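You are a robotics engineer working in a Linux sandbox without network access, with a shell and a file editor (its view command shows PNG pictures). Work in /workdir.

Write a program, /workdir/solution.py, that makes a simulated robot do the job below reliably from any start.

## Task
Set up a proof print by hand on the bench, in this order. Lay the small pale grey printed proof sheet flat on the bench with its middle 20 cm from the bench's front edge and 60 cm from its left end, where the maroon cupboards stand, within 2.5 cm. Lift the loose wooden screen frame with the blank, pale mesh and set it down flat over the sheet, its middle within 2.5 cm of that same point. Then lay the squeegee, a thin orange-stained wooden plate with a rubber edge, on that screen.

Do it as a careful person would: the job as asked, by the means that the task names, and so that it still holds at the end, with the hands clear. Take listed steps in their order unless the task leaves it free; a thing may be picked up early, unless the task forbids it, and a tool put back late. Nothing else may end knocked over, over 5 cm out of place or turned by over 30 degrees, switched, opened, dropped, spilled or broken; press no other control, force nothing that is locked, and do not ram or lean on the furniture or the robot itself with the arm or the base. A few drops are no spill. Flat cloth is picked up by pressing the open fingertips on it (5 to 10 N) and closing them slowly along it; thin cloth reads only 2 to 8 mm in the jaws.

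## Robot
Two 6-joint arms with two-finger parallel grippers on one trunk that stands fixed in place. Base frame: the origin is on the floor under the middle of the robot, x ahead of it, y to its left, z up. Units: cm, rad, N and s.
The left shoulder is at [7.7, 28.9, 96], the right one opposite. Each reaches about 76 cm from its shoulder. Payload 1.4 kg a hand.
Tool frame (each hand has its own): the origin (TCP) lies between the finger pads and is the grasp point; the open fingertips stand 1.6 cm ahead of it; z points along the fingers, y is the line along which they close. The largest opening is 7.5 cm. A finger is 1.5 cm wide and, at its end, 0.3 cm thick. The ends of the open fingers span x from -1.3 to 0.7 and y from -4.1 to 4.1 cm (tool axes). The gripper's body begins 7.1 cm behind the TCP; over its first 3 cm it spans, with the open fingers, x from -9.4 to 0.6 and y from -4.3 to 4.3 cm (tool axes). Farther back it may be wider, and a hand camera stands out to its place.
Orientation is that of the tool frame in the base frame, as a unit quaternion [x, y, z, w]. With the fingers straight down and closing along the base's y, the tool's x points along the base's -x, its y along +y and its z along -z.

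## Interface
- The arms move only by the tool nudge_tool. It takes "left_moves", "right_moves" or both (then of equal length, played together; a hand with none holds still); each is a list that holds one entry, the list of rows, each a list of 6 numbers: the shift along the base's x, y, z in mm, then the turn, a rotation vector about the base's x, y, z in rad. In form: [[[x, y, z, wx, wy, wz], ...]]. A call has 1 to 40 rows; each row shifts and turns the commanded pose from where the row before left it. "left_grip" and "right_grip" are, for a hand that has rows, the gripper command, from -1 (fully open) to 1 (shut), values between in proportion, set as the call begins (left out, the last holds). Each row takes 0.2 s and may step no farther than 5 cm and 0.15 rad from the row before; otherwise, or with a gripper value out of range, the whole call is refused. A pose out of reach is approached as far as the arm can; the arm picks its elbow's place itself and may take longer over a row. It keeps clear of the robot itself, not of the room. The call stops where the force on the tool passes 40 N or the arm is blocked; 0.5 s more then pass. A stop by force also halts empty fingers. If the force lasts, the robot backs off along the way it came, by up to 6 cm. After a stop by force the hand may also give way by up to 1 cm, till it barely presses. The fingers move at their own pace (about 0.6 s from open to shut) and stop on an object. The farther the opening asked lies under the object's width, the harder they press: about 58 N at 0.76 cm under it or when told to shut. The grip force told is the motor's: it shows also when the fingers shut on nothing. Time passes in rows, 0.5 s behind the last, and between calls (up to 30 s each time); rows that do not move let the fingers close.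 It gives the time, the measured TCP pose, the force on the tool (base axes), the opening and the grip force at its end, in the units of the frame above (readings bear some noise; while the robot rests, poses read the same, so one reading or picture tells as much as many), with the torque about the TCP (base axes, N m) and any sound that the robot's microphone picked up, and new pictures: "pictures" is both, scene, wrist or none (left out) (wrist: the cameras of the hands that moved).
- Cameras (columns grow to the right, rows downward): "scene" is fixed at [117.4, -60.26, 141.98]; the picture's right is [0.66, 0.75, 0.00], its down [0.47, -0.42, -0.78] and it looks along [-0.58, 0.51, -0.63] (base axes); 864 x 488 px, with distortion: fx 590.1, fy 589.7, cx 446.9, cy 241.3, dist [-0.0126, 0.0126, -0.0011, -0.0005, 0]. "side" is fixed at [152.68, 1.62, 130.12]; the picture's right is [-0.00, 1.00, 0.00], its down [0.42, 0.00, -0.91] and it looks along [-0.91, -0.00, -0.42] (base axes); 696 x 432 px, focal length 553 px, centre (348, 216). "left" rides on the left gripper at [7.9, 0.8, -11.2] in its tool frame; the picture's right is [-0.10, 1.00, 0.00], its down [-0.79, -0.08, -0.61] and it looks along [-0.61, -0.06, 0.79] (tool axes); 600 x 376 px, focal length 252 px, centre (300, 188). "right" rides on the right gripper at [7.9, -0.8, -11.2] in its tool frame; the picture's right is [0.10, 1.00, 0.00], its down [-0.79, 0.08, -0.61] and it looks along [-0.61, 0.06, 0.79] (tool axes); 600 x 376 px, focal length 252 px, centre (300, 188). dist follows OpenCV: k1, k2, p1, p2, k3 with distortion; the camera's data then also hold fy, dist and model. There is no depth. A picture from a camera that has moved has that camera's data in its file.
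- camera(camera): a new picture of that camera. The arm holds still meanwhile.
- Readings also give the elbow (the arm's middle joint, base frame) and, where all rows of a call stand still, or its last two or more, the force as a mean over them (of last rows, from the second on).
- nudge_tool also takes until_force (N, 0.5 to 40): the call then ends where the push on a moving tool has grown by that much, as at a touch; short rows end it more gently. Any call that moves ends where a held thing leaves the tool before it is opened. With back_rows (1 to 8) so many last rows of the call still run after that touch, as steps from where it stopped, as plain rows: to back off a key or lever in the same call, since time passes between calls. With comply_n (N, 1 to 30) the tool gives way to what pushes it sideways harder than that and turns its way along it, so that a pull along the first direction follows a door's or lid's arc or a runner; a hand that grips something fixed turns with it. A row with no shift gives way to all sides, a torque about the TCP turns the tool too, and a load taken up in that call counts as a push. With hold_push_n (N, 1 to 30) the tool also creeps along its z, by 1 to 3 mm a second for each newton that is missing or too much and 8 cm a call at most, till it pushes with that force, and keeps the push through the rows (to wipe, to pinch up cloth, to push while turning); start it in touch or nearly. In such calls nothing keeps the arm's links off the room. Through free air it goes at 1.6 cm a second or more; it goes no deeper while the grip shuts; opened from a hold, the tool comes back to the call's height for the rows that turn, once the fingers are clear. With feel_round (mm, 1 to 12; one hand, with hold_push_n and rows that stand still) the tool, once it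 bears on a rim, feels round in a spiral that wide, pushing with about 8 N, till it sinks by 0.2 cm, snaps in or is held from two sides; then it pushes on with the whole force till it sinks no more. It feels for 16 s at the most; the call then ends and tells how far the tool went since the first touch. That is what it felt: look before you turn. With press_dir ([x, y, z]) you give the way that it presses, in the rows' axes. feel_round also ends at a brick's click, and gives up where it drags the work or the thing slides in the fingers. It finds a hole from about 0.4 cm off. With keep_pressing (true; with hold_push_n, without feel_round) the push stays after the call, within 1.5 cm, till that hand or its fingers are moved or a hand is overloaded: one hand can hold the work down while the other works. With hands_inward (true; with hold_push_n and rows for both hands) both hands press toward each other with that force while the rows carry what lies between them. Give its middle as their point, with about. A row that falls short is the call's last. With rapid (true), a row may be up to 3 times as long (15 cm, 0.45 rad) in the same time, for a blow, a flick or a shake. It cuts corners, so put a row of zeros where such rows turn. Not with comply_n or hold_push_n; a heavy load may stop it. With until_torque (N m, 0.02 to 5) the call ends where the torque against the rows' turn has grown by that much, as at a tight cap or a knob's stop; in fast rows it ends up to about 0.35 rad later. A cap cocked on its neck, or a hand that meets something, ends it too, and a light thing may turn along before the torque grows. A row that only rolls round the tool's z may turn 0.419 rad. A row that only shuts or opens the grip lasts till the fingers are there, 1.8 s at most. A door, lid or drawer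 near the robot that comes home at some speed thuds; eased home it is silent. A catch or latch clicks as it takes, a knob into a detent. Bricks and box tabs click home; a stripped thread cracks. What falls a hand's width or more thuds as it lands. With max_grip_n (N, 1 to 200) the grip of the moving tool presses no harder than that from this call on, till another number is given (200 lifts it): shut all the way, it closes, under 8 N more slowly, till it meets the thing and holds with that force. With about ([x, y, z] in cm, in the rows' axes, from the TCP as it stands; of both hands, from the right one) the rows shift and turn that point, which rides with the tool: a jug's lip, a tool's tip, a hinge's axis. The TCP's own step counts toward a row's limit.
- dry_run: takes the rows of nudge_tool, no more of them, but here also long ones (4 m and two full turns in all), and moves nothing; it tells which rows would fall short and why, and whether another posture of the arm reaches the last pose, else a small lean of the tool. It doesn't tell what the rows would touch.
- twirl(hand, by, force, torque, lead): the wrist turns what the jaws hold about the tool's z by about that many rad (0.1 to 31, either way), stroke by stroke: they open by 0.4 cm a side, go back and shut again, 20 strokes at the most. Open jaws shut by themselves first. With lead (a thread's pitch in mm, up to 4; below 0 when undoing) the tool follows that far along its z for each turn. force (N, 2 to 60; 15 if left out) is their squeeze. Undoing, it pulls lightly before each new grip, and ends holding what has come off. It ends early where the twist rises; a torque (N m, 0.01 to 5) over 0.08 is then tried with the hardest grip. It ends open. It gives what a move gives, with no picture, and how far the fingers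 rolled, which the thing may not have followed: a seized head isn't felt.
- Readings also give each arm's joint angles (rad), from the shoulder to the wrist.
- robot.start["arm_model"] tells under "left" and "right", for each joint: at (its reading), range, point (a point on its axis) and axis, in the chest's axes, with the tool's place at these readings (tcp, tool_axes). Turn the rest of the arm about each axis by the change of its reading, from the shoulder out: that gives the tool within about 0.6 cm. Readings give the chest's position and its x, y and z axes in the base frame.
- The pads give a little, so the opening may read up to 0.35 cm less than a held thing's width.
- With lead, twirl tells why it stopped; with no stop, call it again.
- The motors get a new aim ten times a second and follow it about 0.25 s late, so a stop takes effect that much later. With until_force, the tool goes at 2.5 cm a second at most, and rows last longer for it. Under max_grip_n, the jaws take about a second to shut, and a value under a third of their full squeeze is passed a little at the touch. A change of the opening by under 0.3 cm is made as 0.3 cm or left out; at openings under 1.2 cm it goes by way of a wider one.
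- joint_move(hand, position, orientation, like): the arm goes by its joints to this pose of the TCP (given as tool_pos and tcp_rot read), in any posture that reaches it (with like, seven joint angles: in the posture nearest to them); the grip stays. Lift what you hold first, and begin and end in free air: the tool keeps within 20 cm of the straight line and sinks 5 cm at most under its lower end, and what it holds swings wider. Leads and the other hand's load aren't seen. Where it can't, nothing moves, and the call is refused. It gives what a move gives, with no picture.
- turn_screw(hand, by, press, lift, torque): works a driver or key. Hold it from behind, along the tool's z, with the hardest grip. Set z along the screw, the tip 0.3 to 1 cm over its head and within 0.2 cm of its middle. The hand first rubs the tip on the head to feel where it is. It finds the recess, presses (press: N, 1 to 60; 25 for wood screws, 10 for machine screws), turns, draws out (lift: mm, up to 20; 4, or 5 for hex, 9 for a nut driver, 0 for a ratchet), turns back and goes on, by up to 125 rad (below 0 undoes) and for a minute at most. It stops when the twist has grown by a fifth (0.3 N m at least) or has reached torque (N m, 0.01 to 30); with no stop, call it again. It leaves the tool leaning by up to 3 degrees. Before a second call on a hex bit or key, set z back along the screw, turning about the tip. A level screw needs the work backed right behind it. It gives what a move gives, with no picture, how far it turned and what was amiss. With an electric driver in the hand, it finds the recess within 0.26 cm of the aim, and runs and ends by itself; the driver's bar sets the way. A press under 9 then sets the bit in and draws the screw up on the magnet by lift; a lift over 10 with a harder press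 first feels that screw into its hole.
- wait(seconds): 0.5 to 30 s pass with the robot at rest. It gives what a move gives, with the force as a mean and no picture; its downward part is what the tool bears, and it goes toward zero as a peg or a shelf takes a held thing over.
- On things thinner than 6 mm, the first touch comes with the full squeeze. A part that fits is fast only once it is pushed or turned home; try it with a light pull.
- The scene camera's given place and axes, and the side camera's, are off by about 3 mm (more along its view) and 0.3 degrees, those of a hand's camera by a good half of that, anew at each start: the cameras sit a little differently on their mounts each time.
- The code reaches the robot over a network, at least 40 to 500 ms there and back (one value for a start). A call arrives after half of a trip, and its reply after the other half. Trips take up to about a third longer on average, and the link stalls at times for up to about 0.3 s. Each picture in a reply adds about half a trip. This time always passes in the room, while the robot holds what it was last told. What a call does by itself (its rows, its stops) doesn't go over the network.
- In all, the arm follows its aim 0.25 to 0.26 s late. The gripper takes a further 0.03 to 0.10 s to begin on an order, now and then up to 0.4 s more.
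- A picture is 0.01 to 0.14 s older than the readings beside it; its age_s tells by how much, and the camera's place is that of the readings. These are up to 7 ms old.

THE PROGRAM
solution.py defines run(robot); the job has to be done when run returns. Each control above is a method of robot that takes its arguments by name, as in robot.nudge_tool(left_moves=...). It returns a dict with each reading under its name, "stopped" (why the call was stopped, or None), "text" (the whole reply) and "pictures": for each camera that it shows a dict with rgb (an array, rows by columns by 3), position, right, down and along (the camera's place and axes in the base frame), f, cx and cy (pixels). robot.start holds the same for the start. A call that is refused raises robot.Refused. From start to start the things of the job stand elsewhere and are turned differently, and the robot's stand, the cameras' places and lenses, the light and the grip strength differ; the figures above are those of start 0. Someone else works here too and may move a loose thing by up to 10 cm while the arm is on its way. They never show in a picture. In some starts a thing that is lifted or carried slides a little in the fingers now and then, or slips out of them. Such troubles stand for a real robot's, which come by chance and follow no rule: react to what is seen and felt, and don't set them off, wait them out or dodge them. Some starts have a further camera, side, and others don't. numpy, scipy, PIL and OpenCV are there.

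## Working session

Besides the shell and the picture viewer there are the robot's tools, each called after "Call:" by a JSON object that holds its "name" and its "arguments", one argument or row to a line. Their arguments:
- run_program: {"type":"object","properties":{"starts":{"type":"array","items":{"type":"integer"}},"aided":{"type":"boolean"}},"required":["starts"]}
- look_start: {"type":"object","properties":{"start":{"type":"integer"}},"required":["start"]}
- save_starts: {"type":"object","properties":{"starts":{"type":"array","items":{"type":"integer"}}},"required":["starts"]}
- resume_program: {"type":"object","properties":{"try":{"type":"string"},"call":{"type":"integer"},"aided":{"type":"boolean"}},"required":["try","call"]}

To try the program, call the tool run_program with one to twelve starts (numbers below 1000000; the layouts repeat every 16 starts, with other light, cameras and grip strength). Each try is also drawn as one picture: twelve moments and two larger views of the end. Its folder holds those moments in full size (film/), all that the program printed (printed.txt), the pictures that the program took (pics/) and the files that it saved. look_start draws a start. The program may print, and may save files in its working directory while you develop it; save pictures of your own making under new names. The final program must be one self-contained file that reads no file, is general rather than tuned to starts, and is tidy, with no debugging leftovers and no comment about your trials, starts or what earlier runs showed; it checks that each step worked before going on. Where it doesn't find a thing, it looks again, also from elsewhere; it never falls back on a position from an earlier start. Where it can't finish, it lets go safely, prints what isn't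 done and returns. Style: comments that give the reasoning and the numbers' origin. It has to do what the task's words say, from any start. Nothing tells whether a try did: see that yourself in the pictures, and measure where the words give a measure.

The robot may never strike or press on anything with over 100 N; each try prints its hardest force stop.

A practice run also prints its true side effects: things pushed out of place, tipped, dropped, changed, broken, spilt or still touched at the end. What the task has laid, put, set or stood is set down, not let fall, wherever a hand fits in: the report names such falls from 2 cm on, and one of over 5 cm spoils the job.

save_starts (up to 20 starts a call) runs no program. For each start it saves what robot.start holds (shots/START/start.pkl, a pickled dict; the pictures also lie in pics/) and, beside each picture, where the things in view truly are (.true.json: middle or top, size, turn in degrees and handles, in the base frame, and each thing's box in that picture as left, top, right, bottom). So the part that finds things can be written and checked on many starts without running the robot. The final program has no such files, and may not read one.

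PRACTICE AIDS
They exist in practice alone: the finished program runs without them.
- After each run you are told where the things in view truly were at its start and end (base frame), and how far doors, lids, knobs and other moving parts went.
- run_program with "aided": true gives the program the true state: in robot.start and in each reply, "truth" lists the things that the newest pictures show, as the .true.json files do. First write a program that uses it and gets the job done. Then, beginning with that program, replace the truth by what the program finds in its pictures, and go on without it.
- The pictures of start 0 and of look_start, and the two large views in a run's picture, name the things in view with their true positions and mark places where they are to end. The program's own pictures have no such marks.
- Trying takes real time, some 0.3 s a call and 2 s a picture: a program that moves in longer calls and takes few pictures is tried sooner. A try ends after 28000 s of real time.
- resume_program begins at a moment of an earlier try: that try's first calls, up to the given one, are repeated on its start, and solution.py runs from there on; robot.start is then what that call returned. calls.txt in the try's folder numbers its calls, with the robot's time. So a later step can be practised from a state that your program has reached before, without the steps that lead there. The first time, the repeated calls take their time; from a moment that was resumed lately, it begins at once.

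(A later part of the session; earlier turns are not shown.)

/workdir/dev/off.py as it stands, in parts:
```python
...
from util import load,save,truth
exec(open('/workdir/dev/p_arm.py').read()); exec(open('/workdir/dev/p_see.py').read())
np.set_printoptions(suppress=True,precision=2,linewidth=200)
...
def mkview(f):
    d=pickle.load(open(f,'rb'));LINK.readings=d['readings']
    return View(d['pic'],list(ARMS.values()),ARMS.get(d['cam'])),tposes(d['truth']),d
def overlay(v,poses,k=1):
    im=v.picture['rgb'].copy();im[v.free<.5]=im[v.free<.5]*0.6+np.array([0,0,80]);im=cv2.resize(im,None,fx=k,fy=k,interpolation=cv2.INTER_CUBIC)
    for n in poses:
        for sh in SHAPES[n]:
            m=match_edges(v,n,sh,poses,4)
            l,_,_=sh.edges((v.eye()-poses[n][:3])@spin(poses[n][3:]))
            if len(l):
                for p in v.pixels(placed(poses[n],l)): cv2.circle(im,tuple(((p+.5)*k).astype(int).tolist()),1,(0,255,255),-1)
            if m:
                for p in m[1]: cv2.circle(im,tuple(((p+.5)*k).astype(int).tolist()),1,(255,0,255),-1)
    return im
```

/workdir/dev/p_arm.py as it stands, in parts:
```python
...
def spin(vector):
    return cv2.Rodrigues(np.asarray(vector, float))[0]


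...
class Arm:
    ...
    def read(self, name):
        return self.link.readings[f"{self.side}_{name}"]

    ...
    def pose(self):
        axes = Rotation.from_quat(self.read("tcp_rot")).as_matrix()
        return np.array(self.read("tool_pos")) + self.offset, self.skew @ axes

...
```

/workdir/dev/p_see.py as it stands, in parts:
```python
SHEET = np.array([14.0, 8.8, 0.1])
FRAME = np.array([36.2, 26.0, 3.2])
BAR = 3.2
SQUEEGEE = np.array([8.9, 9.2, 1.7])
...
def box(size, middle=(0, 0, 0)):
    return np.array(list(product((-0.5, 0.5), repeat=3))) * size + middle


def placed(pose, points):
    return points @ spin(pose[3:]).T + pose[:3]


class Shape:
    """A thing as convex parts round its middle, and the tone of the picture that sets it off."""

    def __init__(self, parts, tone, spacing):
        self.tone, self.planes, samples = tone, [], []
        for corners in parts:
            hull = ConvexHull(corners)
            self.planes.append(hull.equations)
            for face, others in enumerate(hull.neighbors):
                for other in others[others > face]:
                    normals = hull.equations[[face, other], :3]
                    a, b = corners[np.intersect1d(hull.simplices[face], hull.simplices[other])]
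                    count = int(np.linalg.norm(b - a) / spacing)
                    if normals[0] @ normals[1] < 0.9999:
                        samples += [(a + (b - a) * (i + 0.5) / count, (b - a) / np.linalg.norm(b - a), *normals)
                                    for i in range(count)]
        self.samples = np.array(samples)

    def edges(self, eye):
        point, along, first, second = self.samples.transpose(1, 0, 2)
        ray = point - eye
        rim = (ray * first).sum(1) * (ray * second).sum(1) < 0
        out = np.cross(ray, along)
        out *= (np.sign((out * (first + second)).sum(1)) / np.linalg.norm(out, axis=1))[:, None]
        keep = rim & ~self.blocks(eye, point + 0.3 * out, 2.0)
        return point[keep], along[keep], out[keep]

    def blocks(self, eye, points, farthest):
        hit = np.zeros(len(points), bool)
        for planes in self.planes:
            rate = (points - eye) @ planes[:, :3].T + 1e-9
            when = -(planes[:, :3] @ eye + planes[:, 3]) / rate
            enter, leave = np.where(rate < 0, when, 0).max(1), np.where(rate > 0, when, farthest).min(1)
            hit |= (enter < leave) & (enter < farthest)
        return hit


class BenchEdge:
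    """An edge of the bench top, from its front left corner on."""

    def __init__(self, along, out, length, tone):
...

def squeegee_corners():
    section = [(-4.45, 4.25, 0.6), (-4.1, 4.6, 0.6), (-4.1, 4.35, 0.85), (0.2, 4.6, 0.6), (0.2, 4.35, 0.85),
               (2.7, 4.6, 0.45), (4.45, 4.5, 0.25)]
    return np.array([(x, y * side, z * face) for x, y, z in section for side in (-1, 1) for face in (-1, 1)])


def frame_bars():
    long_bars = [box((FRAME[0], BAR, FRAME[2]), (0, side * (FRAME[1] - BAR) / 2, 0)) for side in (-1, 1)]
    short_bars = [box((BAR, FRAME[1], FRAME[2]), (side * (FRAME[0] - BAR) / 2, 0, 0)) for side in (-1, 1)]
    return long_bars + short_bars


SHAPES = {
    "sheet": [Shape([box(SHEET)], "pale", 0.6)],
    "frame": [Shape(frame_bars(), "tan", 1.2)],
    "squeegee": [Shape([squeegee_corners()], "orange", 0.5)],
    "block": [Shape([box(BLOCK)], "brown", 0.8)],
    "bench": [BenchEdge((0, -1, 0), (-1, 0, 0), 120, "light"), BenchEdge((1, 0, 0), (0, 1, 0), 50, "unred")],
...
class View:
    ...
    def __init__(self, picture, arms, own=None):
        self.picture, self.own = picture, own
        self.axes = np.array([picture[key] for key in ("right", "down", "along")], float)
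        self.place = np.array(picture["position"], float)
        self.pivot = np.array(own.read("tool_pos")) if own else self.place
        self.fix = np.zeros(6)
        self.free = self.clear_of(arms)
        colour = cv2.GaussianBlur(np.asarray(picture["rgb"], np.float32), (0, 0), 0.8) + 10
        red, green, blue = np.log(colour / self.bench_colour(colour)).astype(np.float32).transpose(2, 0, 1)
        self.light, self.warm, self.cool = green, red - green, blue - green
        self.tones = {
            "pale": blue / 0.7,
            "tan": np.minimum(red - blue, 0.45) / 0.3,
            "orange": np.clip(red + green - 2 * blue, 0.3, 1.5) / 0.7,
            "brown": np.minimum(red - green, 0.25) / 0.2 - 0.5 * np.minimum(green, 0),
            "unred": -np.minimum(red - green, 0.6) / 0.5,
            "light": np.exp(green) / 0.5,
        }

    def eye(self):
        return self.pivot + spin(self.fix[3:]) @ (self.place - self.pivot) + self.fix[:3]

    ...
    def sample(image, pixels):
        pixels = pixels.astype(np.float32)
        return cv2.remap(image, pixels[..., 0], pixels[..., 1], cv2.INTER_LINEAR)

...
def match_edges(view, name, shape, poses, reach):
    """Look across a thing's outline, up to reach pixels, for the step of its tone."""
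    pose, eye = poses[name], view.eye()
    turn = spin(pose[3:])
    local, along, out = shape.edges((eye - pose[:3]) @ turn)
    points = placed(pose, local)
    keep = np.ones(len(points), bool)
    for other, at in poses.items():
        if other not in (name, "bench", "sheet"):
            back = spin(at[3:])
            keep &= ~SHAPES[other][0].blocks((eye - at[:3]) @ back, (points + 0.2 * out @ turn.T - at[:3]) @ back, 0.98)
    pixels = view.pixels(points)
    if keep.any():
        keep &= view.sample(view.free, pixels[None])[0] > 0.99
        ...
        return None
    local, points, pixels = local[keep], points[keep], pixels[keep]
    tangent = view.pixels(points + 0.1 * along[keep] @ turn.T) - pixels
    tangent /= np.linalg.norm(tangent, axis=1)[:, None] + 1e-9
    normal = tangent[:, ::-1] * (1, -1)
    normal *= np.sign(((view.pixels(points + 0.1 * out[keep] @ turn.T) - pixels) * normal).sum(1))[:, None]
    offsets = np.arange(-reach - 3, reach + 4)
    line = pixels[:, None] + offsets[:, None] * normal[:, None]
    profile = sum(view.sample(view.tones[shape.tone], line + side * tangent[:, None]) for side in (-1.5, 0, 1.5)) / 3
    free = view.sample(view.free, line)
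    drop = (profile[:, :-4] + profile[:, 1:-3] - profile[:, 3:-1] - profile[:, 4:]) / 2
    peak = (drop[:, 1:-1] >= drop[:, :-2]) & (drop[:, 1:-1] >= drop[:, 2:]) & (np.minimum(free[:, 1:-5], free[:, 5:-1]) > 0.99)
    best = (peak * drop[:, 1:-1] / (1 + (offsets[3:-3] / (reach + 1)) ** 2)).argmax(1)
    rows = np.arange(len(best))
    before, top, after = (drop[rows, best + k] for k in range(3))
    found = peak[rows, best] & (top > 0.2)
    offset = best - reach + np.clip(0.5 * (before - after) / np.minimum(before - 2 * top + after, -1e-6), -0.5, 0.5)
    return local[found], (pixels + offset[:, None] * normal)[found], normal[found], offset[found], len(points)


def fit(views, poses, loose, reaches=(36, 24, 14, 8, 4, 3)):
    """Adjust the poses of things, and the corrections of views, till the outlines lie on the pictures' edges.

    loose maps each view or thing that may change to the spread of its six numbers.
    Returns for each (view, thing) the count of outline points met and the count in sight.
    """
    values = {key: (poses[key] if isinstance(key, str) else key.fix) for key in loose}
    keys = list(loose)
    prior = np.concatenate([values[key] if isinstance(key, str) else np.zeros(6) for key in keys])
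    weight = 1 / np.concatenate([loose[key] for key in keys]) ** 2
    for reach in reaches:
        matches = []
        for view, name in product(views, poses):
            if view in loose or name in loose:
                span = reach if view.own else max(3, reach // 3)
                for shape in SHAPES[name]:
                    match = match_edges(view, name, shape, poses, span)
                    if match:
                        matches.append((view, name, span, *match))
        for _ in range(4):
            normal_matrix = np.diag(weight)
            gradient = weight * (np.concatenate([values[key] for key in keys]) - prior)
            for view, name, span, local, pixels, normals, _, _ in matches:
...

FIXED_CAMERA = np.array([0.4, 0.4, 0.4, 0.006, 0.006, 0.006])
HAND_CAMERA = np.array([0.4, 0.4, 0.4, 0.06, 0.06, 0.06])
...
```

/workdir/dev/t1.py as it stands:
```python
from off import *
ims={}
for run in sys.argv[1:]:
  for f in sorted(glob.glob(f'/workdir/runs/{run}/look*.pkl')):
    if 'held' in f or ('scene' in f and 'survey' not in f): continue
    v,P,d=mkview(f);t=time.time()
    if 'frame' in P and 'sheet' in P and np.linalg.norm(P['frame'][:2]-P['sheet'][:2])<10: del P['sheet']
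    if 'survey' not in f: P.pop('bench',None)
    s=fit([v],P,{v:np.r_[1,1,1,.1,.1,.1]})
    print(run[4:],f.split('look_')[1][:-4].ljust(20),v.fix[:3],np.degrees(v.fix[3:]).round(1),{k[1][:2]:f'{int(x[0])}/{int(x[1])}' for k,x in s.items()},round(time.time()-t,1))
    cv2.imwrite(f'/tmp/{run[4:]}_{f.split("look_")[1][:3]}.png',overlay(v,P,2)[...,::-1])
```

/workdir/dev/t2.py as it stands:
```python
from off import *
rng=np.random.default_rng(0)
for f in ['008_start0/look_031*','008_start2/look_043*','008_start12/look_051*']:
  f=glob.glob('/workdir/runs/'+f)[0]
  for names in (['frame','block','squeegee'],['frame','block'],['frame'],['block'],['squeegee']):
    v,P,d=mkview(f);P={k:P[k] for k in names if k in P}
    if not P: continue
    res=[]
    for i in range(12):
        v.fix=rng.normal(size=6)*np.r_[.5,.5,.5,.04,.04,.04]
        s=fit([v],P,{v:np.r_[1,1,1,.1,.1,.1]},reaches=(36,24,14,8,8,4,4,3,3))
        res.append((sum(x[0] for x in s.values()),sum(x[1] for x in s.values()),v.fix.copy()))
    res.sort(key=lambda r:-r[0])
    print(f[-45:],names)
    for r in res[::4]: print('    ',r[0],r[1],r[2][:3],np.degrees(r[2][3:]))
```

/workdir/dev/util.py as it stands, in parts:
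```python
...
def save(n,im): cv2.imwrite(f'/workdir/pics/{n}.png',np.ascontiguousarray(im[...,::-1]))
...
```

```bash
cd /workdir/dev; grep -n "" ../runs/009_start22/log.txt | sed -n '4,62p' | cut -c1-175
```

```text
4:    sheet scene sheet [45.0, 21.0, 75.1] 7 None None
5:    frame scene frame [58.4, -11.0, 76.6] 0 0 [75.0, 78.2]
6:   9.0 l d=[  9.4 -25.4 -15.6] a=9.8 -> p=[42.2  20.7  85.59] z=[ 0.18 -0.01 -0.98] aim-p=[ 0.2 -0.1 -0.2] F=[-1.1, 0.1, 0.3] w=2.97 q3=1.726 
7:    sheet scene sheet [45.0, 21.0, 75.1] 7 None None
8:    sheet left sheet [45.0, 21.0, 75.1] 7 None None
9:  10.5 l d=[ 0.2 -0.1 -7.9] a=0.8 -> p=[42.72 20.54 78.03] z=[ 0.18 -0.01 -0.98] aim-p=[-0.1 -0.  -0.5] F=[0.6, -0.1, 2.7] w=2.97 q3=1.82 
10:  11.3 l d=[-0.3  0.1 -0.3] a=0.8 -> p=[42.49 20.72 77.6 ] z=[ 0.17  0.01 -0.98] aim-p=[-0.1 -0.1 -0.4] F=[-1.2, 1.1, 0.7] w=2.97 q3=1.82 
11:  13.3 l d=[0. 0. 0.] a=0.0 -> p=[42.45 20.69 76.74] z=[ 0.17  0.01 -0.99] aim-p=[0.  0.  0.9] F=[-2.1, 0.3, 5.7] w=2.97 q3=1.826 
12:  18.6 l d=[ 10. -10.   0.] a=0.0 -> p=[52.44 10.83 76.83] z=[ 0.17  0.   -0.99] aim-p=[ 0.1 -0.1  0.8] F=[-9.1, 3.7, 6.2] w=2.97 q3=0.904 
13:  20.2 l d=[0. 0. 5.] a=0.0 -> p=[51.8  10.93 78.84] z=[ 0.14  0.02 -0.99] aim-p=[ 0.7 -0.2  3.8] F=[1.7, -0.2, -2.0] w=2.97 q3=0.848 
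14:  21.3 l d=[0.  0.  6.2] a=0.0 -> p=[52.03 10.8  85.38] z=[ 0.15  0.01 -0.99] aim-p=[ 0.5 -0.1  3.4] F=[-10.4, 5.4, -2.7] w=2.97 q3=0.621 
15:    sheet scene sheet [54.9, 11.6, 75.1] 12 None None
16:    frame scene frame [58.4, -11.0, 76.6] 0 0 [75.0, 78.2]
17:  22.3 r d=[-0.2  0.3 -0.1] a=0.7 -> p=[ 27.07 -34.08  98.07] z=[ 0.  0. -1.] aim-p=[-0.2  0.1  0. ] F=[1.1, -0.4, 1.1] w=7.5 q3=1.878 
18:  23.1 l d=[0.  0.  1.4] a=0.0 -> p=[52.39 10.62 87.9 ] z=[ 0.18  0.   -0.98] aim-p=[0.1 0.1 2.3] F=[-4.1, 1.9, -0.8] w=2.97 q3=0.527 
19:  24.6 l d=[  1.  -10.2  -1.3] a=24.9 -> p=[53.18  0.61 85.39] z=[ 0.55  0.02 -0.84] aim-p=[ 0.3 -0.1  3.5] F=[8.8, -6.1, 0.1] w=7.5 q3=1.061 
20:  25.4 l d=[ 0.2 -0.2  1.2] a=1.9 -> p=[53.49  0.37 86.77] z=[ 0.57 -0.   -0.82] aim-p=[ 0.2 -0.1  3.3] F=[7.4, -4.9, 0.5] w=7.5 q3=1.068 
21:    frame scene frame [58.4, -11.0, 76.6] 0 0 [75.0, 78.2]
22:    frame left frame [58.4, -11.0, 76.6] 0 0 [75.0, 78.2]
23:  26.7 l d=[ 2.9  0.  -5.7] a=0.3 -> p=[56.07  0.44 82.12] z=[ 0.58  0.   -0.81] aim-p=[ 0.6 -0.1  2.3] F=[-7.4, 5.9, 0.1] w=7.5 q3=0.997 
24:  27.5 l d=[ 0.3 -0.  -1. ] a=0.8 -> p=[56.75  0.1  81.36] z=[ 0.58 -0.   -0.81] aim-p=[0.2 0.2 2. ] F=[-4.1, 2.8, 1.0] w=7.5 q3=0.944 
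25:  29.0 l d=[-0.4  0.3 -3.8] a=0.9 -> p=[56.51  0.22 77.81] z=[ 0.58 -0.01 -0.82] aim-p=[0.1 0.4 1.8] F=[5.0, -3.9, 0.8] w=7.5 q3=1.005 
26:  31.0 l d=[0. 0. 0.] a=0.0 -> p=[56.93 -0.04 77.63] z=[ 0.58 -0.02 -0.81] aim-p=[-0.4  0.3  0.2] F=[-3.7, 2.9, 0.2] w=3.0 q3=1.004 
27:  32.5 l d=[-0.5  0.4  4. ] a=3.3 -> p=[56.31  0.88 79.37] z=[ 0.56  0.02 -0.83] aim-p=[-0.3 -0.2  2.4] F=[1.5, -1.1, -4.7] w=3.0 q3=0.963 
28:  33.7 l d=[ 0.1 -0.5  2.2] a=1.5 -> p=[55.57  1.42 80.39] z=[ 0.54  0.04 -0.84] aim-p=[ 0.5 -1.2  3.6] F=[-4.8, 5.5, -5.0] w=2.97 q3=0.949 
29:  34.6 l d=[ 0.8 -1.   1.2] a=4.1 -> p=[55.56  1.36 80.55] z=[ 0.54  0.04 -0.84] aim-p=[ 1.3 -2.2  4.7] F=[-1.6, 1.4, -5.7] w=2.97 q3=0.951 
30:  35.6 l d=[ 0.8 -1.   1. ] a=4.0 -> p=[55.38  0.92 80.6 ] z=[ 0.54  0.03 -0.84] aim-p=[ 2.4 -2.7  5.7] F=[-0.7, 0.6, -7.1] w=2.97 q3=0.953 
31:    frameheld scene frame [56.2, -9.9, 78.2] -6 7 [75.1, 81.3]
32:    frameheld left frame [56.3, -9.9, 78.2] -6 7 [75.1, 81.3]
33:  39.3 l d=[-2.4 21.5  1. ] a=3.7 -> p=[52.77 21.35 82.83] z=[ 0.57 -0.02 -0.82] aim-p=[ 2.6 -1.7  4.4] F=[6.2, -1.5, -5.9] w=2.97 q3=1.799 
34:  40.3 l d=[ 0.2  1.  -1.2] a=2.8 -> p=[53.26 21.96 82.57] z=[ 0.59 -0.02 -0.81] aim-p=[ 2.3 -1.2  3.5] F=[1.4, 0.3, -1.4] w=2.97 q3=1.822 
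35:  41.0 l d=[-0.3  0.4 -1. ] a=1.8 -> p=[53.15 22.39 82.2 ] z=[ 0.58 -0.01 -0.81] aim-p=[ 2.2 -1.2  2.9] F=[-1.8, -0.1, -3.6] w=2.97 q3=1.822 
36:  42.2 l d=[-0.1  0.  -2.6] a=0.9 -> p=[52.78 22.58 79.56] z=[ 0.57  0.   -0.82] aim-p=[ 2.4 -1.4  2.9] F=[0.1, 0.1, -1.0] w=2.97 q3=1.848 
37:    frameheld scene frame [53.7, 11.3, 78.2] -5 4 [75.0, 81.4]
38:    frameheld left frame [53.7, 11.3, 78.2] -5 4 [75.0, 81.4]
39:  46.6 l d=[-2.2  1.2 -5.6] a=7.1 -> p=[52.8  22.26 77.16] z=[ 0.56 -0.03 -0.83] aim-p=[ 0.2  0.1 -0.3] F=[-6.7, 2.0, 5.9] w=2.97 q3=1.857 
40:  48.2 l d=[0. 0. 0.] a=0.0 -> p=[52.97 22.65 77.15] z=[ 0.57 -0.01 -0.82] aim-p=[ 0.  -0.2 -0.3] F=[-4.7, 2.2, 4.9] w=6.99 q3=1.855 
41:  49.9 l d=[ 0.  -0.2  5.4] a=0.7 -> p=[52.46 22.72 80.66] z=[ 0.55  0.01 -0.84] aim-p=[ 0.6 -0.6  1.7] F=[-0.1, 0.4, -2.9] w=6.99 q3=1.815 
42:  51.1 l d=[ 0.5 -0.3  1.9] a=1.9 -> p=[53.12 22.36 82.64] z=[ 0.58  0.   -0.82] aim-p=[ 0.5 -0.5  1.6] F=[1.7, -0.2, -2.3] w=6.99 q3=1.798 
43:  52.3 l d=[-3.1  0.   5. ] a=0.5 -> p=[50.61 22.3  88.07] z=[ 0.59  0.   -0.81] aim-p=[-0.2 -0.4  1.2] F=[5.3, -1.2, -0.7] w=6.99 q3=1.848 
44:    frame scene frame [53.8, 10.9, 76.6] -5 0 [75.0, 78.2]
45:  53.1 r d=[-0.1  0.1 -0.1] a=0.3 -> p=[ 27.01 -34.01  98.05] z=[ 0.  0. -1.] aim-p=[-0.2  0.1 -0.1] F=[0.4, -1.5, -1.2] w=7.5 q3=1.88 
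46:  54.3 l d=[ 1.2  0.2 -1.4] a=16.4 -> p=[51.37 22.49 87.1 ] z=[ 0.35 -0.03 -0.94] aim-p=[ 0.3 -0.4  0.7] F=[-4.9, 0.9, -1.0] w=7.47 q3=1.456 
47:  55.0 l d=[ 0.4  0.  -0.5] a=0.9 -> p=[51.76 22.42 86.64] z=[ 0.34 -0.03 -0.94] aim-p=[ 0.3 -0.3  0.7] F=[-8.5, 1.2, -0.7] w=7.47 q3=1.414 
48:    frame scene frame [53.8, 10.9, 76.6] -5 0 [75.0, 78.2]
49:    frame left frame [53.8, 10.9, 76.6] -5 0 [75.0, 78.2]
50:  56.4 l d=[ 3.  -0.2 -5.5] a=0.2 -> p=[54.46 22.21 81.23] z=[ 0.33 -0.03 -0.94] aim-p=[ 0.7 -0.3  0.5] F=[-8.7, 1.2, 0.1] w=7.47 q3=1.312 
51:  57.7 l d=[ 0.3  0.  -3.6] a=0.8 -> p=[55.4  22.2  77.96] z=[ 0.35 -0.03 -0.94] aim-p=[ 0.1 -0.2  0.2] F=[2.3, 0.0, 1.4] w=7.47 q3=1.339 
52:  58.5 l d=[-0.6  0.1 -0.4] a=0.8 -> p=[54.69 22.3  77.17] z=[ 0.34 -0.03 -0.94] aim-p=[ 0.2 -0.3  0.6] F=[2.7, -1.0, 1.2] w=7.47 q3=1.37 
53:  59.2 l d=[ 0.1 -0.   0.4] a=0.2 -> p=[54.68 22.27 77.19] z=[ 0.34 -0.03 -0.94] aim-p=[ 0.3 -0.3  1. ] F=[0.3, -0.3, -0.4] w=7.47 q3=1.37 
54:  61.2 l d=[0. 0. 0.] a=0.0 -> p=[54.87 22.11 77.3 ] z=[ 0.34 -0.04 -0.94] aim-p=[-0.2  0.2 -0.1] F=[-0.9, -0.2, 1.1] w=3.0 q3=1.367 
55:  62.7 l d=[-0.1  0.1  4.3] a=2.4 -> p=[53.84 23.13 79.18] z=[ 0.3   0.01 -0.96] aim-p=[ 0.8 -0.7  2.3] F=[1.1, 0.1, -7.5] w=2.97 q3=1.326 
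56:  63.9 l d=[ 1.  -0.9  2.4] a=3.7 -> p=[54.1  23.03 81.01] z=[ 0.31  0.01 -0.95] aim-p=[ 1.5 -1.5  2.9] F=[0.0, 0.4, -6.7] w=2.97 q3=1.309 
57:  64.9 l d=[ 0.7 -0.8  0.6] a=3.1 -> p=[54.69 22.25 81.57] z=[ 0.34 -0.02 -0.94] aim-p=[ 1.6 -1.5  2.9] F=[-1.4, 0.4, -7.0] w=2.97 q3=1.309 
58:    frameheld scene frame [52.9, 11.3, 80.4] -11 3 [77.8, 83.0]
59:    frameheld left frame [52.9, 11.3, 80.4] -11 3 [77.8, 83.0]
60:  66.0 l d=[0.3 0.1 0. ] a=5.4 -> p=[55.01 22.16 81.83] z=[ 0.35 -0.01 -0.94] aim-p=[ 1.6 -1.2  2.7] F=[3.9, -0.6, -5.9] w=2.97 q3=1.302 
61:  67.2 l d=[-0.   0.2 -2.2] a=0.6 -> p=[55.34 22.33 81.11] z=[ 0.37 -0.01 -0.93] aim-p=[ 1.2 -1.2  1.2] F=[2.6, -0.6, -2.4] w=2.97 q3=1.333 
62:  68.2 l d=[-0.3  0.1 -1.5] a=1.7 -> p=[54.7  22.28 79.29] z=[ 0.33  0.   -0.94] aim-p=[ 1.5 -1.1  1.5] F=[-1.9, 0.4, -5.1] w=2.97 q3=1.333 
```

```bash
cd /workdir/dev; cp p_see.py p_see_old.py; python3 - <<'E'
s=open('p_see.py').read()
a=s.index('class Shape:');b=s.index('def squeegee_corners')
s=s[:a]+'''class Shape:
    """A thing as convex parts round its middle, and the tone of the picture that sets it off."""

    def __init__(self, parts, tone, spacing):
        self.tone, samples = tone, []
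        hulls = [ConvexHull(corners) for corners in parts]
        self.planes = [hull.equations for hull in hulls]
        for hull in hulls:
            for face, others in enumerate(hull.neighbors):
                for other in others[others > face]:
                    first, second = hull.equations[[face, other], :3]
                    a, b = hull.points[np.intersect1d(hull.simplices[face], hull.simplices[other])]
                    count = int(np.linalg.norm(b - a) / spacing) if first @ second < 0.9999 else 0
                    for point in a + np.outer((np.arange(count) + 0.5) / count, b - a):
                        if not any(self.holds(point + side * (first - second)) for side in (-0.05, 0.05)):
                            samples.append((point, (b - a) / np.linalg.norm(b - a), first, second))
        self.samples = np.array(samples)

    def holds(self, point):
        return any((planes @ np.r_[point, 1] < 0).all() for planes in self.planes)

    def edges(self, eye, creases):
        point, along, first, second = self.samples.transpose(1, 0, 2)
        ray = point - eye
        faces = ((ray * first).sum(1) < 0).astype(int) + ((ray * second).sum(1) < 0)
        out = np.cross(ray, along)
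        out *= (np.sign((out * (first + second)).sum(1)) / np.linalg.norm(out, axis=1))[:, None]
        if creases:
            sharp = (faces == 2) & (np.abs((first * second).sum(1)) < 0.1) & (np.abs(along[:, 2]) < 0.1)
            keep = ((faces == 1) | sharp) & ~self.blocks(eye, point, 0.99)
        else:
            keep = (faces == 1) & ~self.blocks(eye, point + 0.3 * out, 2.0)
        return point[keep], along[keep], out[keep]

    def blocks(self, eye, points, farthest):
        hit = np.zeros(len(points), bool)
        for planes in self.planes:
            rate = (points - eye) @ planes[:, :3].T + 1e-9
            when = -(planes[:, :3] @ eye + planes[:, 3]) / rate
            enter, leave = np.where(rate < 0, when, 0).max(1), np.where(rate > 0, when, farthest).min(1)
            hit |= (enter < leave) & (enter < farthest)
        return hit


class BenchEdge:
    """An edge of the bench top, from its front left corner on."""

    def __init__(self, along, out, length, tone):
        self.tone, self.along, self.out = tone, np.array(along, float), np.array(out, float)
        self.points = np.outer(np.arange(2, length, 1.5), along)

    def edges(self, eye, creases):
        count = len(self.points) if eye[1] < 0 and (eye[0] < 0 or self.tone == "unred") else 0
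        return self.points[:count], np.tile(self.along, (count, 1)), np.tile(self.out, (count, 1))


'''+s[b:]
s=s.replace('''"tan": np.minimum(red - blue, 0.45) / 0.3,''','''"tan": np.clip(np.maximum(green / 0.6, (red - blue) / 0.5), 0, 1),''')
s=s.replace('''"brown": np.minimum(red - green, 0.25) / 0.2 - 0.5 * np.minimum(green, 0),''','''"brown": np.clip(np.maximum((red - green) / 0.2, -green / 1.0), 0, 1),''')
s=s.replace('''        self.tones = {''','''        self.colour = np.dstack([green, 2 * (red - green), 2 * (blue - green)])
        self.tones = {''')
a=s.index('    local, along, out = shape.edges');b=s.index('    points = placed(pose, local)')
s=s[:a]+'    fine = reach <= FINE\n    local, along, out = shape.edges((eye - pose[:3]) @ turn, creases=fine)\n'+s[b:]
a=s.index('    profile = sum(');b=s.index('    peak = ')
s=s[:a]+'''    image = view.colour if fine else view.tones[shape.tone]
    profile = sum(view.sample(image, line + side * tangent[:, None]) for side in (-1.5, 0, 1.5)) / 3
    free = view.sample(view.free, line)
    drop = (profile[:, :-4] + profile[:, 1:-3] - profile[:, 3:-1] - profile[:, 4:]) / 2
    if fine:
        drop = np.linalg.norm(drop, axis=2)
'''+s[b:]
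s=s.replace("best = (peak * drop[:, 1:-1] / (1","best = (peak * np.clip(drop[:, 1:-1], 0, 0.4 if fine else 1) / (1").replace("(top > 0.2)","(top > 0.15)")
s=s.replace("FIXED_CAMERA =","FINE = 6\nFIXED_CAMERA =").replace("reaches=(36, 24, 14, 8, 4, 3)","reaches=(36, 24, 14, 8, 6, 4, 3)").replace("span = reach if view.own else max(3, reach // 3)","span = reach if view.own or reach <= FINE else FINE + 1 + reach // 6")
open('p_see.py','w').write(s)
s=open('off.py').read()
s=s.replace("@spin(poses[n][3:]))","@spin(poses[n][3:]),True)")
open('off.py','w').write(s)
E
python3 t2.py | awk 'NR%4==1||NR%4==2' | cut -c1-110; python3 t1.py 008_start0 008_start12 | grep -v scene
```

```text
ir/runs/008_start0/look_031_left_squeegee.pkl ['frame', 'block', 'squeegee']
     216.0 244.0 [-0.51  0.16  0.68] [ 1.81 -3.04 -2.1 ]
ir/runs/008_start0/look_031_left_squeegee.pkl ['frame', 'block']
     176.0 199.0 [-0.69  0.12  0.75] [ 2.02 -3.19 -2.01]
ir/runs/008_start0/look_031_left_squeegee.pkl ['frame']
     143.0 154.0 [-1.24  0.39  1.43] [ 2.59 -2.76 -2.16]
ir/runs/008_start0/look_031_left_squeegee.pkl ['block']
     44.0 46.0 [-0.76  0.21  0.62] [ 1.58 -4.1  -2.1 ]
ir/runs/008_start0/look_031_left_squeegee.pkl ['squeegee']
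     49.0 49.0 [0.29 0.33 0.6 ] [ 0.95 -0.68 -2.14]
ir/runs/008_start2/look_043_left_squeegee.pkl ['frame', 'block', 'squeegee']
     114.0 128.0 [-0.93  0.01  1.66] [ 0.81 -0.9  -0.08]
ir/runs/008_start2/look_043_left_squeegee.pkl ['frame', 'block']
     66.0 86.0 [-0.51  0.34  1.15] [-0.59 -2.46 -0.69]
ir/runs/008_start2/look_043_left_squeegee.pkl ['frame']
     0.0 0.0 [0. 0. 0.] [0. 0. 0.]
ir/runs/008_start2/look_043_left_squeegee.pkl ['block']
     66.0 86.0 [-0.51  0.34  1.15] [-0.59 -2.46 -0.69]
ir/runs/008_start2/look_043_left_squeegee.pkl ['squeegee']
     63.0 64.0 [-1.02 -0.15  1.72] [ 1.69 -0.64  0.77]
r/runs/008_start12/look_051_left_squeegee.pkl ['frame', 'block', 'squeegee']
     88.0 117.0 [ 1.55 -0.3  -1.07] [-1.62  4.6   1.65]
r/runs/008_start12/look_051_left_squeegee.pkl ['frame', 'block']
     50.0 82.0 [ 1.4  -0.42 -0.94] [-3.74  4.33  2.33]
r/runs/008_start12/look_051_left_squeegee.pkl ['frame']
     0.0 0.0 [0. 0. 0.] [0. 0. 0.]
r/runs/008_start12/look_051_left_squeegee.pkl ['block']
     50.0 82.0 [ 1.4  -0.42 -0.94] [-3.74  4.33  2.33]
r/runs/008_start12/look_051_left_squeegee.pkl ['squeegee']
     52.0 59.0 [ 0.8  -0.5  -0.72] [-1.02  5.74  1.83]
start0 002_left_survey      [-0.02  0.8   0.4 ] [ 1.7 -2.3 -2.3] {'sh': '95/96', 'be': '65/65', 'fr': '145/147', 'sq': '39/39', 'bl': '47/57'} 0.1
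start0 003_right_survey     [ 0.05 -0.04  0.18] [-0.7  2.4 -2. ] {'sh': '111/111', 'be': '40/57', 'fr': '191/197', 'sq': '61/62', 'bl': '59/72'} 0.1
start0 007_left_sheet       [-0.4   0.15  0.59] [ 0.8 -2.7 -2. ] {'sh': '52/52', 'fr': '119/122', 'sq': '67/70', 'bl': '79/82'} 0.1
start0 010_left_sheet       [-0.28  0.2   0.49] [ 0.7 -2.3 -1.9] {'sh': '61/66', 'fr': '73/78', 'sq': '0/0', 'bl': '10/10'} 0.0
start0 014_right_frame      [-0.97  0.49 -0.07] [ 0.4  2.2 -1.7] {'sh': '0/0', 'fr': '109/126', 'sq': '0/0'} 0.0
start0 022_left_frame       [-0.48 -0.23  0.33] [ 0.4 -2.2 -2.1] {'sh': '111/111', 'fr': '104/142', 'sq': '0/0', 'bl': '8/13'} 0.0
start0 031_left_squeegee    [-0.51  0.16  0.68] [ 1.8 -3.  -2.1] {'fr': '127/153', 'sq': '50/51', 'bl': '40/40'} 0.0
start0 033_left_squeegee    [-0.56  0.41  0.58] [ 1.8 -3.3 -1.8] {'fr': '84/109', 'sq': '40/45', 'bl': '13/24'} 0.0
start0 035_left_squeegee    [-0.52  0.17  0.64] [ 1.9 -3.  -2.1] {'fr': '132/155', 'sq': '47/47', 'bl': '39/41'} 0.0
start0 037_left_squeegee    [-0.63 -0.22  1.09] [ 2.3  0.1 -0.3] {'fr': '0/0', 'sq': '64/70', 'bl': '50/61'} 0.0
start0 039_left_squeegee    [-0.94 -0.1   0.82] [ 2.  -2.7 -0.5] {'fr': '0/0', 'sq': '48/67', 'bl': '42/45'} 0.0
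start0 046_left_squeegee    [-0.51 -0.18  0.3 ] [ 0.7 -2.7 -1.7] {'fr': '116/159', 'sq': '71/71', 'bl': '85/87'} 0.0
start12 002_left_survey      [ 0.24 -0.62 -0.45] [ 0.6  3.2 -0.9] {'sh': '105/108', 'be': '75/76', 'fr': '141/147', 'sq': '70/71', 'bl': '70/70'} 0.1
start12 003_right_survey     [ 0.14 -0.52 -0.48] [-0.3  3.2 -3.9] {'sh': '45/45', 'be': '39/39', 'fr': '213/230', 'sq': '0/0', 'bl': '1/3'} 0.1
start12 007_left_sheet       [ 0.05 -0.   -0.48] [ 2.3  2.  -0.9] {'sh': '70/70', 'fr': '85/93', 'sq': '66/67', 'bl': '56/65'} 0.0
start12 010_left_sheet       [ 0.15  0.32 -0.31] [ 2.9  1.8 -1. ] {'sh': '51/54', 'fr': '36/38', 'sq': '0/0', 'bl': '11/11'} 0.0
start12 014_left_sheet       [ 0.1   0.01 -0.55] [ 2.7  2.2 -1.4] {'sh': '73/73', 'fr': '76/87', 'sq': '18/19', 'bl': '26/38'} 0.0
start12 017_left_sheet       [ 0.19  0.31 -0.34] [ 2.7  1.8 -1.1] {'sh': '51/54', 'fr': '41/41', 'sq': '0/0', 'bl': '8/9'} 0.0
start12 021_left_sheet       [ 0.14 -0.02 -0.59] [ 2.7  2.3 -1.4] {'sh': '71/73', 'fr': '72/84', 'sq': '14/17', 'bl': '25/37'} 0.0
start12 024_left_sheet       [ 0.14  0.28 -0.34] [ 2.8  1.8 -0.9] {'sh': '52/56', 'fr': '39/40', 'sq': '0/0', 'bl': '8/9'} 0.0
start12 028_right_frame      [-0.69  0.06 -0.09] [ 0.5  3.3 -4.2] {'sh': '0/0', 'fr': '100/122', 'sq': '0/0', 'bl': '0/0'} 0.0
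start12 036_left_frame       [ 0.31  0.36 -0.71] [3.6 1.6 0.1] {'sh': '65/65', 'fr': '87/116', 'sq': '0/0', 'bl': '0/0'} 0.0
start12 045_left_squeegee    [ 0.09 -0.64 -0.47] [ 1.3  3.3 -0.7] {'fr': '97/126', 'sq': '68/71', 'bl': '56/61'} 0.0
start12 047_left_squeegee    [-0.05 -0.54 -0.47] [ 1.7  2.3 -0.8] {'fr': '59/85', 'sq': '36/37', 'bl': '23/30'} 0.0
start12 049_left_squeegee    [ 0.02 -0.66 -0.55] [ 1.4  3.  -0.7] {'fr': '89/123', 'sq': '64/68', 'bl': '42/42'} 0.0
start12 051_left_squeegee    [ 1.59 -0.32 -1.1 ] [-1.9  4.5  1.9] {'fr': '0/0', 'sq': '55/57', 'bl': '32/59'} 0.0
start12 053_left_squeegee    [ 1.11 -0.25 -1.06] [-1.8  2.   2. ] {'fr': '0/0', 'sq': '39/52', 'bl': '40/42'} 0.0
start12 060_left_squeegee    [ 0.2   0.23 -0.82] [3.  1.9 0. ] {'fr': '104/157', 'sq': '71/71', 'bl': '90/94'} 0.0
```

```bash
cd /workdir/dev; cat > t3.py <<'E'
from off import *
import off
fs=[f for f in sorted(glob.glob('/workdir/runs/00[89]*/look*')) if 'held' not in f and 'scene' not in f and ('frame' in f or 'squeegee' in f) and 'start21' not in f][::3]
D=[]
for f in fs:
    v,P,d=mkview(f);P.pop('bench',None)
    if 'frame' not in P: continue
    if 'sheet' in P and np.linalg.norm(P['frame'][:2]-P['sheet'][:2])<10: del P['sheet']
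    P.pop('squeegee',None)
    fit([v],P,{v:np.r_[1,1,1,.1,.1,.1]});D.append((v,P,v.fix.copy()))
print(len(D))
def ev(name):
    tot=np.zeros(2)
    for v,P,fx in D:
        v.fix=fx.copy();P={k:x.copy() for k,x in P.items()}
        fit([v],P,{v:np.r_[1,1,1,.1,.1,.1],'frame':np.r_[.05,.05,1e-4,1e-4,1e-4,.007]},reaches=(6,4,3))
        m=match_edges(v,name,SHAPES[name][0],P,4)
        if m: tot+=np.exp(-m[3]**2/2).sum(),m[4]
    return round(tot[0]/tot[1],3)
def bars(L,W,B,z0,z1):
    h,c=z1-z0,(z0+z1)/2-1.6
    return [box((L,B,h),(0,s*(W-B)/2,c)) for s in(-1,1)]+[box((B,W,h),(s*(L-B)/2,0,c)) for s in(-1,1)]
for p in [(36.2,26,3.2,0,3.2),(36.2,26,3.0,0,3.2),(36.2,26,3.1,0,3.2),(36.2,26,3.0,.2,3.2),(36,26,3.0,0,3.2),(36,26,3.0,.2,3.2),(36,26,3.0,.1,3.1),(36,26,3.0,0,3.0),(36,26,2.9,.2,3.2)]:
    SHAPES['frame']=[Shape(bars(*p),'tan',1.2)];print(p,ev('frame'))
E
python3 t3.py
```

```text
28
(36.2, 26, 3.2, 0, 3.2) 0.666
(36.2, 26, 3.0, 0, 3.2) 0.769
(36.2, 26, 3.1, 0, 3.2) 0.74
(36.2, 26, 3.0, 0.2, 3.2) 0.89
(36, 26, 3.0, 0, 3.2) 0.762
(36, 26, 3.0, 0.2, 3.2) 0.884
(36, 26, 3.0, 0.1, 3.1) 0.884
(36, 26, 3.0, 0, 3.0) 0.88
(36, 26, 2.9, 0.2, 3.2) 0.857
```

```bash
cd /workdir/dev; sed -i 's/^for p in \[(36.2.*/for p in [(36,26,3,.2,3.2),(36.1,26,3,.2,3.2),(36,26,3,.15,3.15),(36,26,3,.3,3.3),(36,25.9,3,.2,3.2),(36,26.1,3,.2,3.2),(36,26,3,.25,3.2),(36,26,3.05,.2,3.2)]:/' t3.py; python3 t3.py
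cat > t4.py <<'E'
from off import *
def bars(L,W,B,z0,z1):
    h,c=z1-z0,(z0+z1)/2-1.6
    return [box((L,B,h),(0,s*(W-B)/2,c)) for s in(-1,1)]+[box((B,W,h),(s*(L-B)/2,0,c)) for s in(-1,1)]
SHAPES['frame']=[Shape(bars(36.1,26,3,.2,3.2),'tan',1.2)]
ims=[]
for f in ['008_start0/look_039*','009_start17/look_06[0-2]*left*','009_start19/look_04[2-6]*left*','009_start24/look_04[2-6]*left*']:
  for g in sorted(glob.glob('/workdir/runs/'+f))[:2]:
    v,P,d=mkview(g);P={k:P[k] for k in ('block','squeegee') if k in P}
    fit([v],P,{v:np.r_[1,1,1,.1,.1,.1]})
    print(g[14:],v.fix[:3],P['squeegee'])
    ims.append(overlay(v,P,3)[0:760,550:1150])
ims=ims[:6]
save('m1',np.vstack([np.hstack(ims[:3]),np.hstack(ims[3:6])]))
E
python3 t4.py
```

```text
28
(36, 26, 3, 0.2, 3.2) 0.884
(36.1, 26, 3, 0.2, 3.2) 0.888
(36, 26, 3, 0.15, 3.15) 0.886
(36, 26, 3, 0.3, 3.3) 0.883
(36, 25.9, 3, 0.2, 3.2) 0.881
(36, 26.1, 3, 0.2, 3.2) 0.885
(36, 26, 3, 0.25, 3.2) 0.911
(36, 26, 3.05, 0.2, 3.2) 0.872
008_start0/look_039_left_squeegee.pkl [-0.94 -0.1   0.82] [59.   35.1  79.8   0.    0.   -0.05]
009_start17/look_060_left_squeegeeheld.pkl [-0.55 -0.75 -0.05] [62.5  19.9  78.6   0.    0.   -0.19]
009_start17/look_062_left_squeegee.pkl [-0.53  0.25  0.32] [62.1  19.9  76.1   0.    0.   -0.19]
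009_start19/look_042_left_squeegee.pkl [ 0.21  0.84 -0.41] [62.1  16.   76.1   0.    0.    0.19]
009_start19/look_044_left_squeegee.pkl [-0.34 -0.85 -0.5 ] [62.1  16.   76.1   0.    0.    0.19]
009_start24/look_042_left_squeegee.pkl [-0.38  0.48 -0.23] [62.3  16.3  76.1   0.    0.    0.17]
009_start24/look_044_left_squeegee.pkl [-0.51 -0.78 -0.17] [62.3  16.3  76.1   0.    0.    0.17]
```

View /workdir/pics/m1.png

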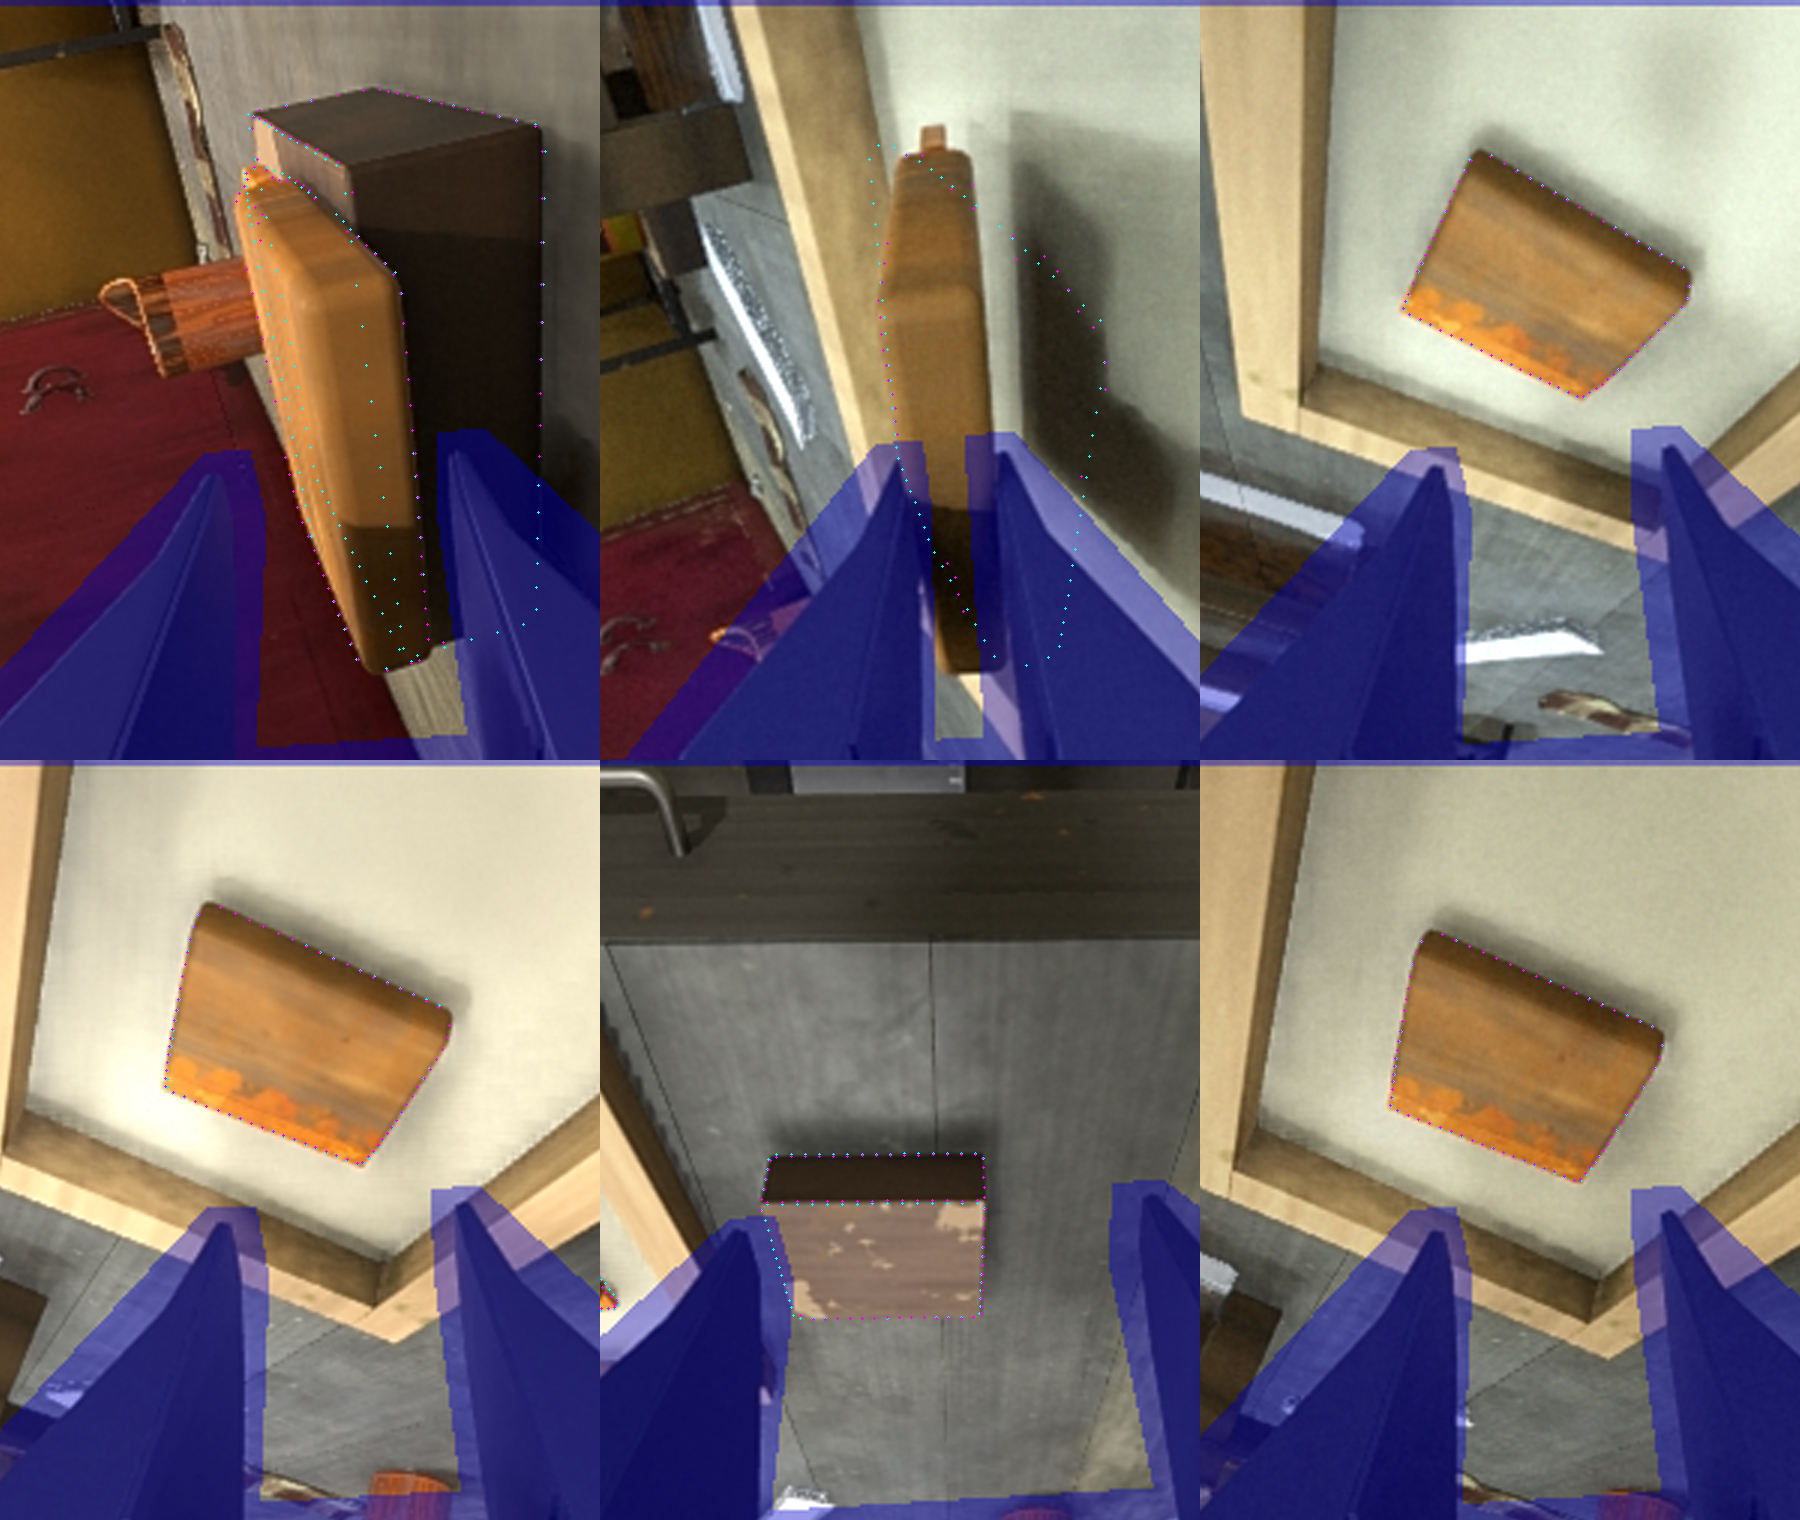

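```bash
cd /workdir/dev; python3 - <<'E'
s=open('p_see.py').read()
s=s.replace("FRAME = np.array([36.2, 26.0, 3.2])\nBAR = 3.2","FRAME = np.array([36.0, 26.0, 3.2])\nBAR = 3.0\nMESH = 0.25")
a=s.index('def frame_bars');b=s.index('SHAPES =')
s=s[:a]+'''def frame_bars():
    length, width, height = FRAME - (0, 0, MESH)
    long_bars = [box((length, BAR, height), (0, side * (width - BAR) / 2, MESH / 2)) for side in (-1, 1)]
    short_bars = [box((BAR, width, height), (side * (length - BAR) / 2, 0, MESH / 2)) for side in (-1, 1)]
    return long_bars + short_bars


'''+s[b:]
open('p_see.py','w').write(s)
E
cat > t5.py <<'E'
from off import *
fs=[f for f in sorted(glob.glob('/workdir/runs/00[89]*/look*')) if 'held' not in f and 'scene' not in f and 'squeegee' in f and 'start21' not in f][::2]
D=[]
for f in fs:
    v,P,d=mkview(f);P.pop('bench',None);P.pop('sheet',None)
    if 'squeegee' not in P: continue
    P['squeegee'][2]=79.85 if P['squeegee'][2]>79 else 76.1
    fit([v],P,{v:np.r_[1,1,1,.1,.1,.1]});D.append((v,P,v.fix.copy()))
print(len(D))
def shape(q):
    cx,cz,cy,x1,x2,h2,W,Wr,L,hr=q
    sec=[(-L,W-cy,.85-cz),(-L+cx,W,.85-cz),(-L+cx,W-cy,.85),(x1,W,.85-cz),(x1,W-cy,.85),(x2,W,h2-cz),(x2,W-cy,h2),(L,Wr,hr)]
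    return Shape([np.array([(x,y*a,z*b) for x,y,z in sec for a in(-1,1) for b in(-1,1)])],'orange',.5)
def ev(q):
    SHAPES['squeegee']=[shape(q)];tot=np.zeros(2)
    for v,P,fx in D:
        v.fix=fx.copy();P={k:x.copy() for k,x in P.items()}
        fit([v],P,{v:np.r_[1,1,1,.1,.1,.1],'squeegee':np.r_[.05,.05,1e-4,1e-4,1e-4,.007]},reaches=(5,))
        for n in('squeegee','block'):
          if n in P:
            m=match_edges(v,n,SHAPES[n][0],P,4)
            if m: tot+=np.exp(-m[3]**2/2).sum(),m[4]
    return tot[0]/tot[1]
q=np.array([.25,.25,.25,.2,3,.6,4.6,4.5,4.45,.25]);best=ev(q);print(best)
for rnd in range(2):
  for i,st in enumerate([.1,.1,.1,1,.4,.1,.05,.1,.05,.05]):
    for sg in(1,-1):
        while True:
            r=q.copy();r[i]+=sg*st
            if r[:3].min()<.04: break
            e=ev(r)
            if e>best+.001: q,best=r,e
            else: break
  print(q,best)
E
time python3 t5.py
```

```text
30
0.7638236968767654
[0.25 0.25 0.35 2.2  3.8  0.6  4.6  4.5  4.45 0.25] 0.7908121170508912
[0.25 0.25 0.35 2.2  3.8  0.6  4.6  4.5  4.45 0.25] 0.7908121170508912
real	0m12.131s
user	0m11.994s
sys	0m0.328s
```

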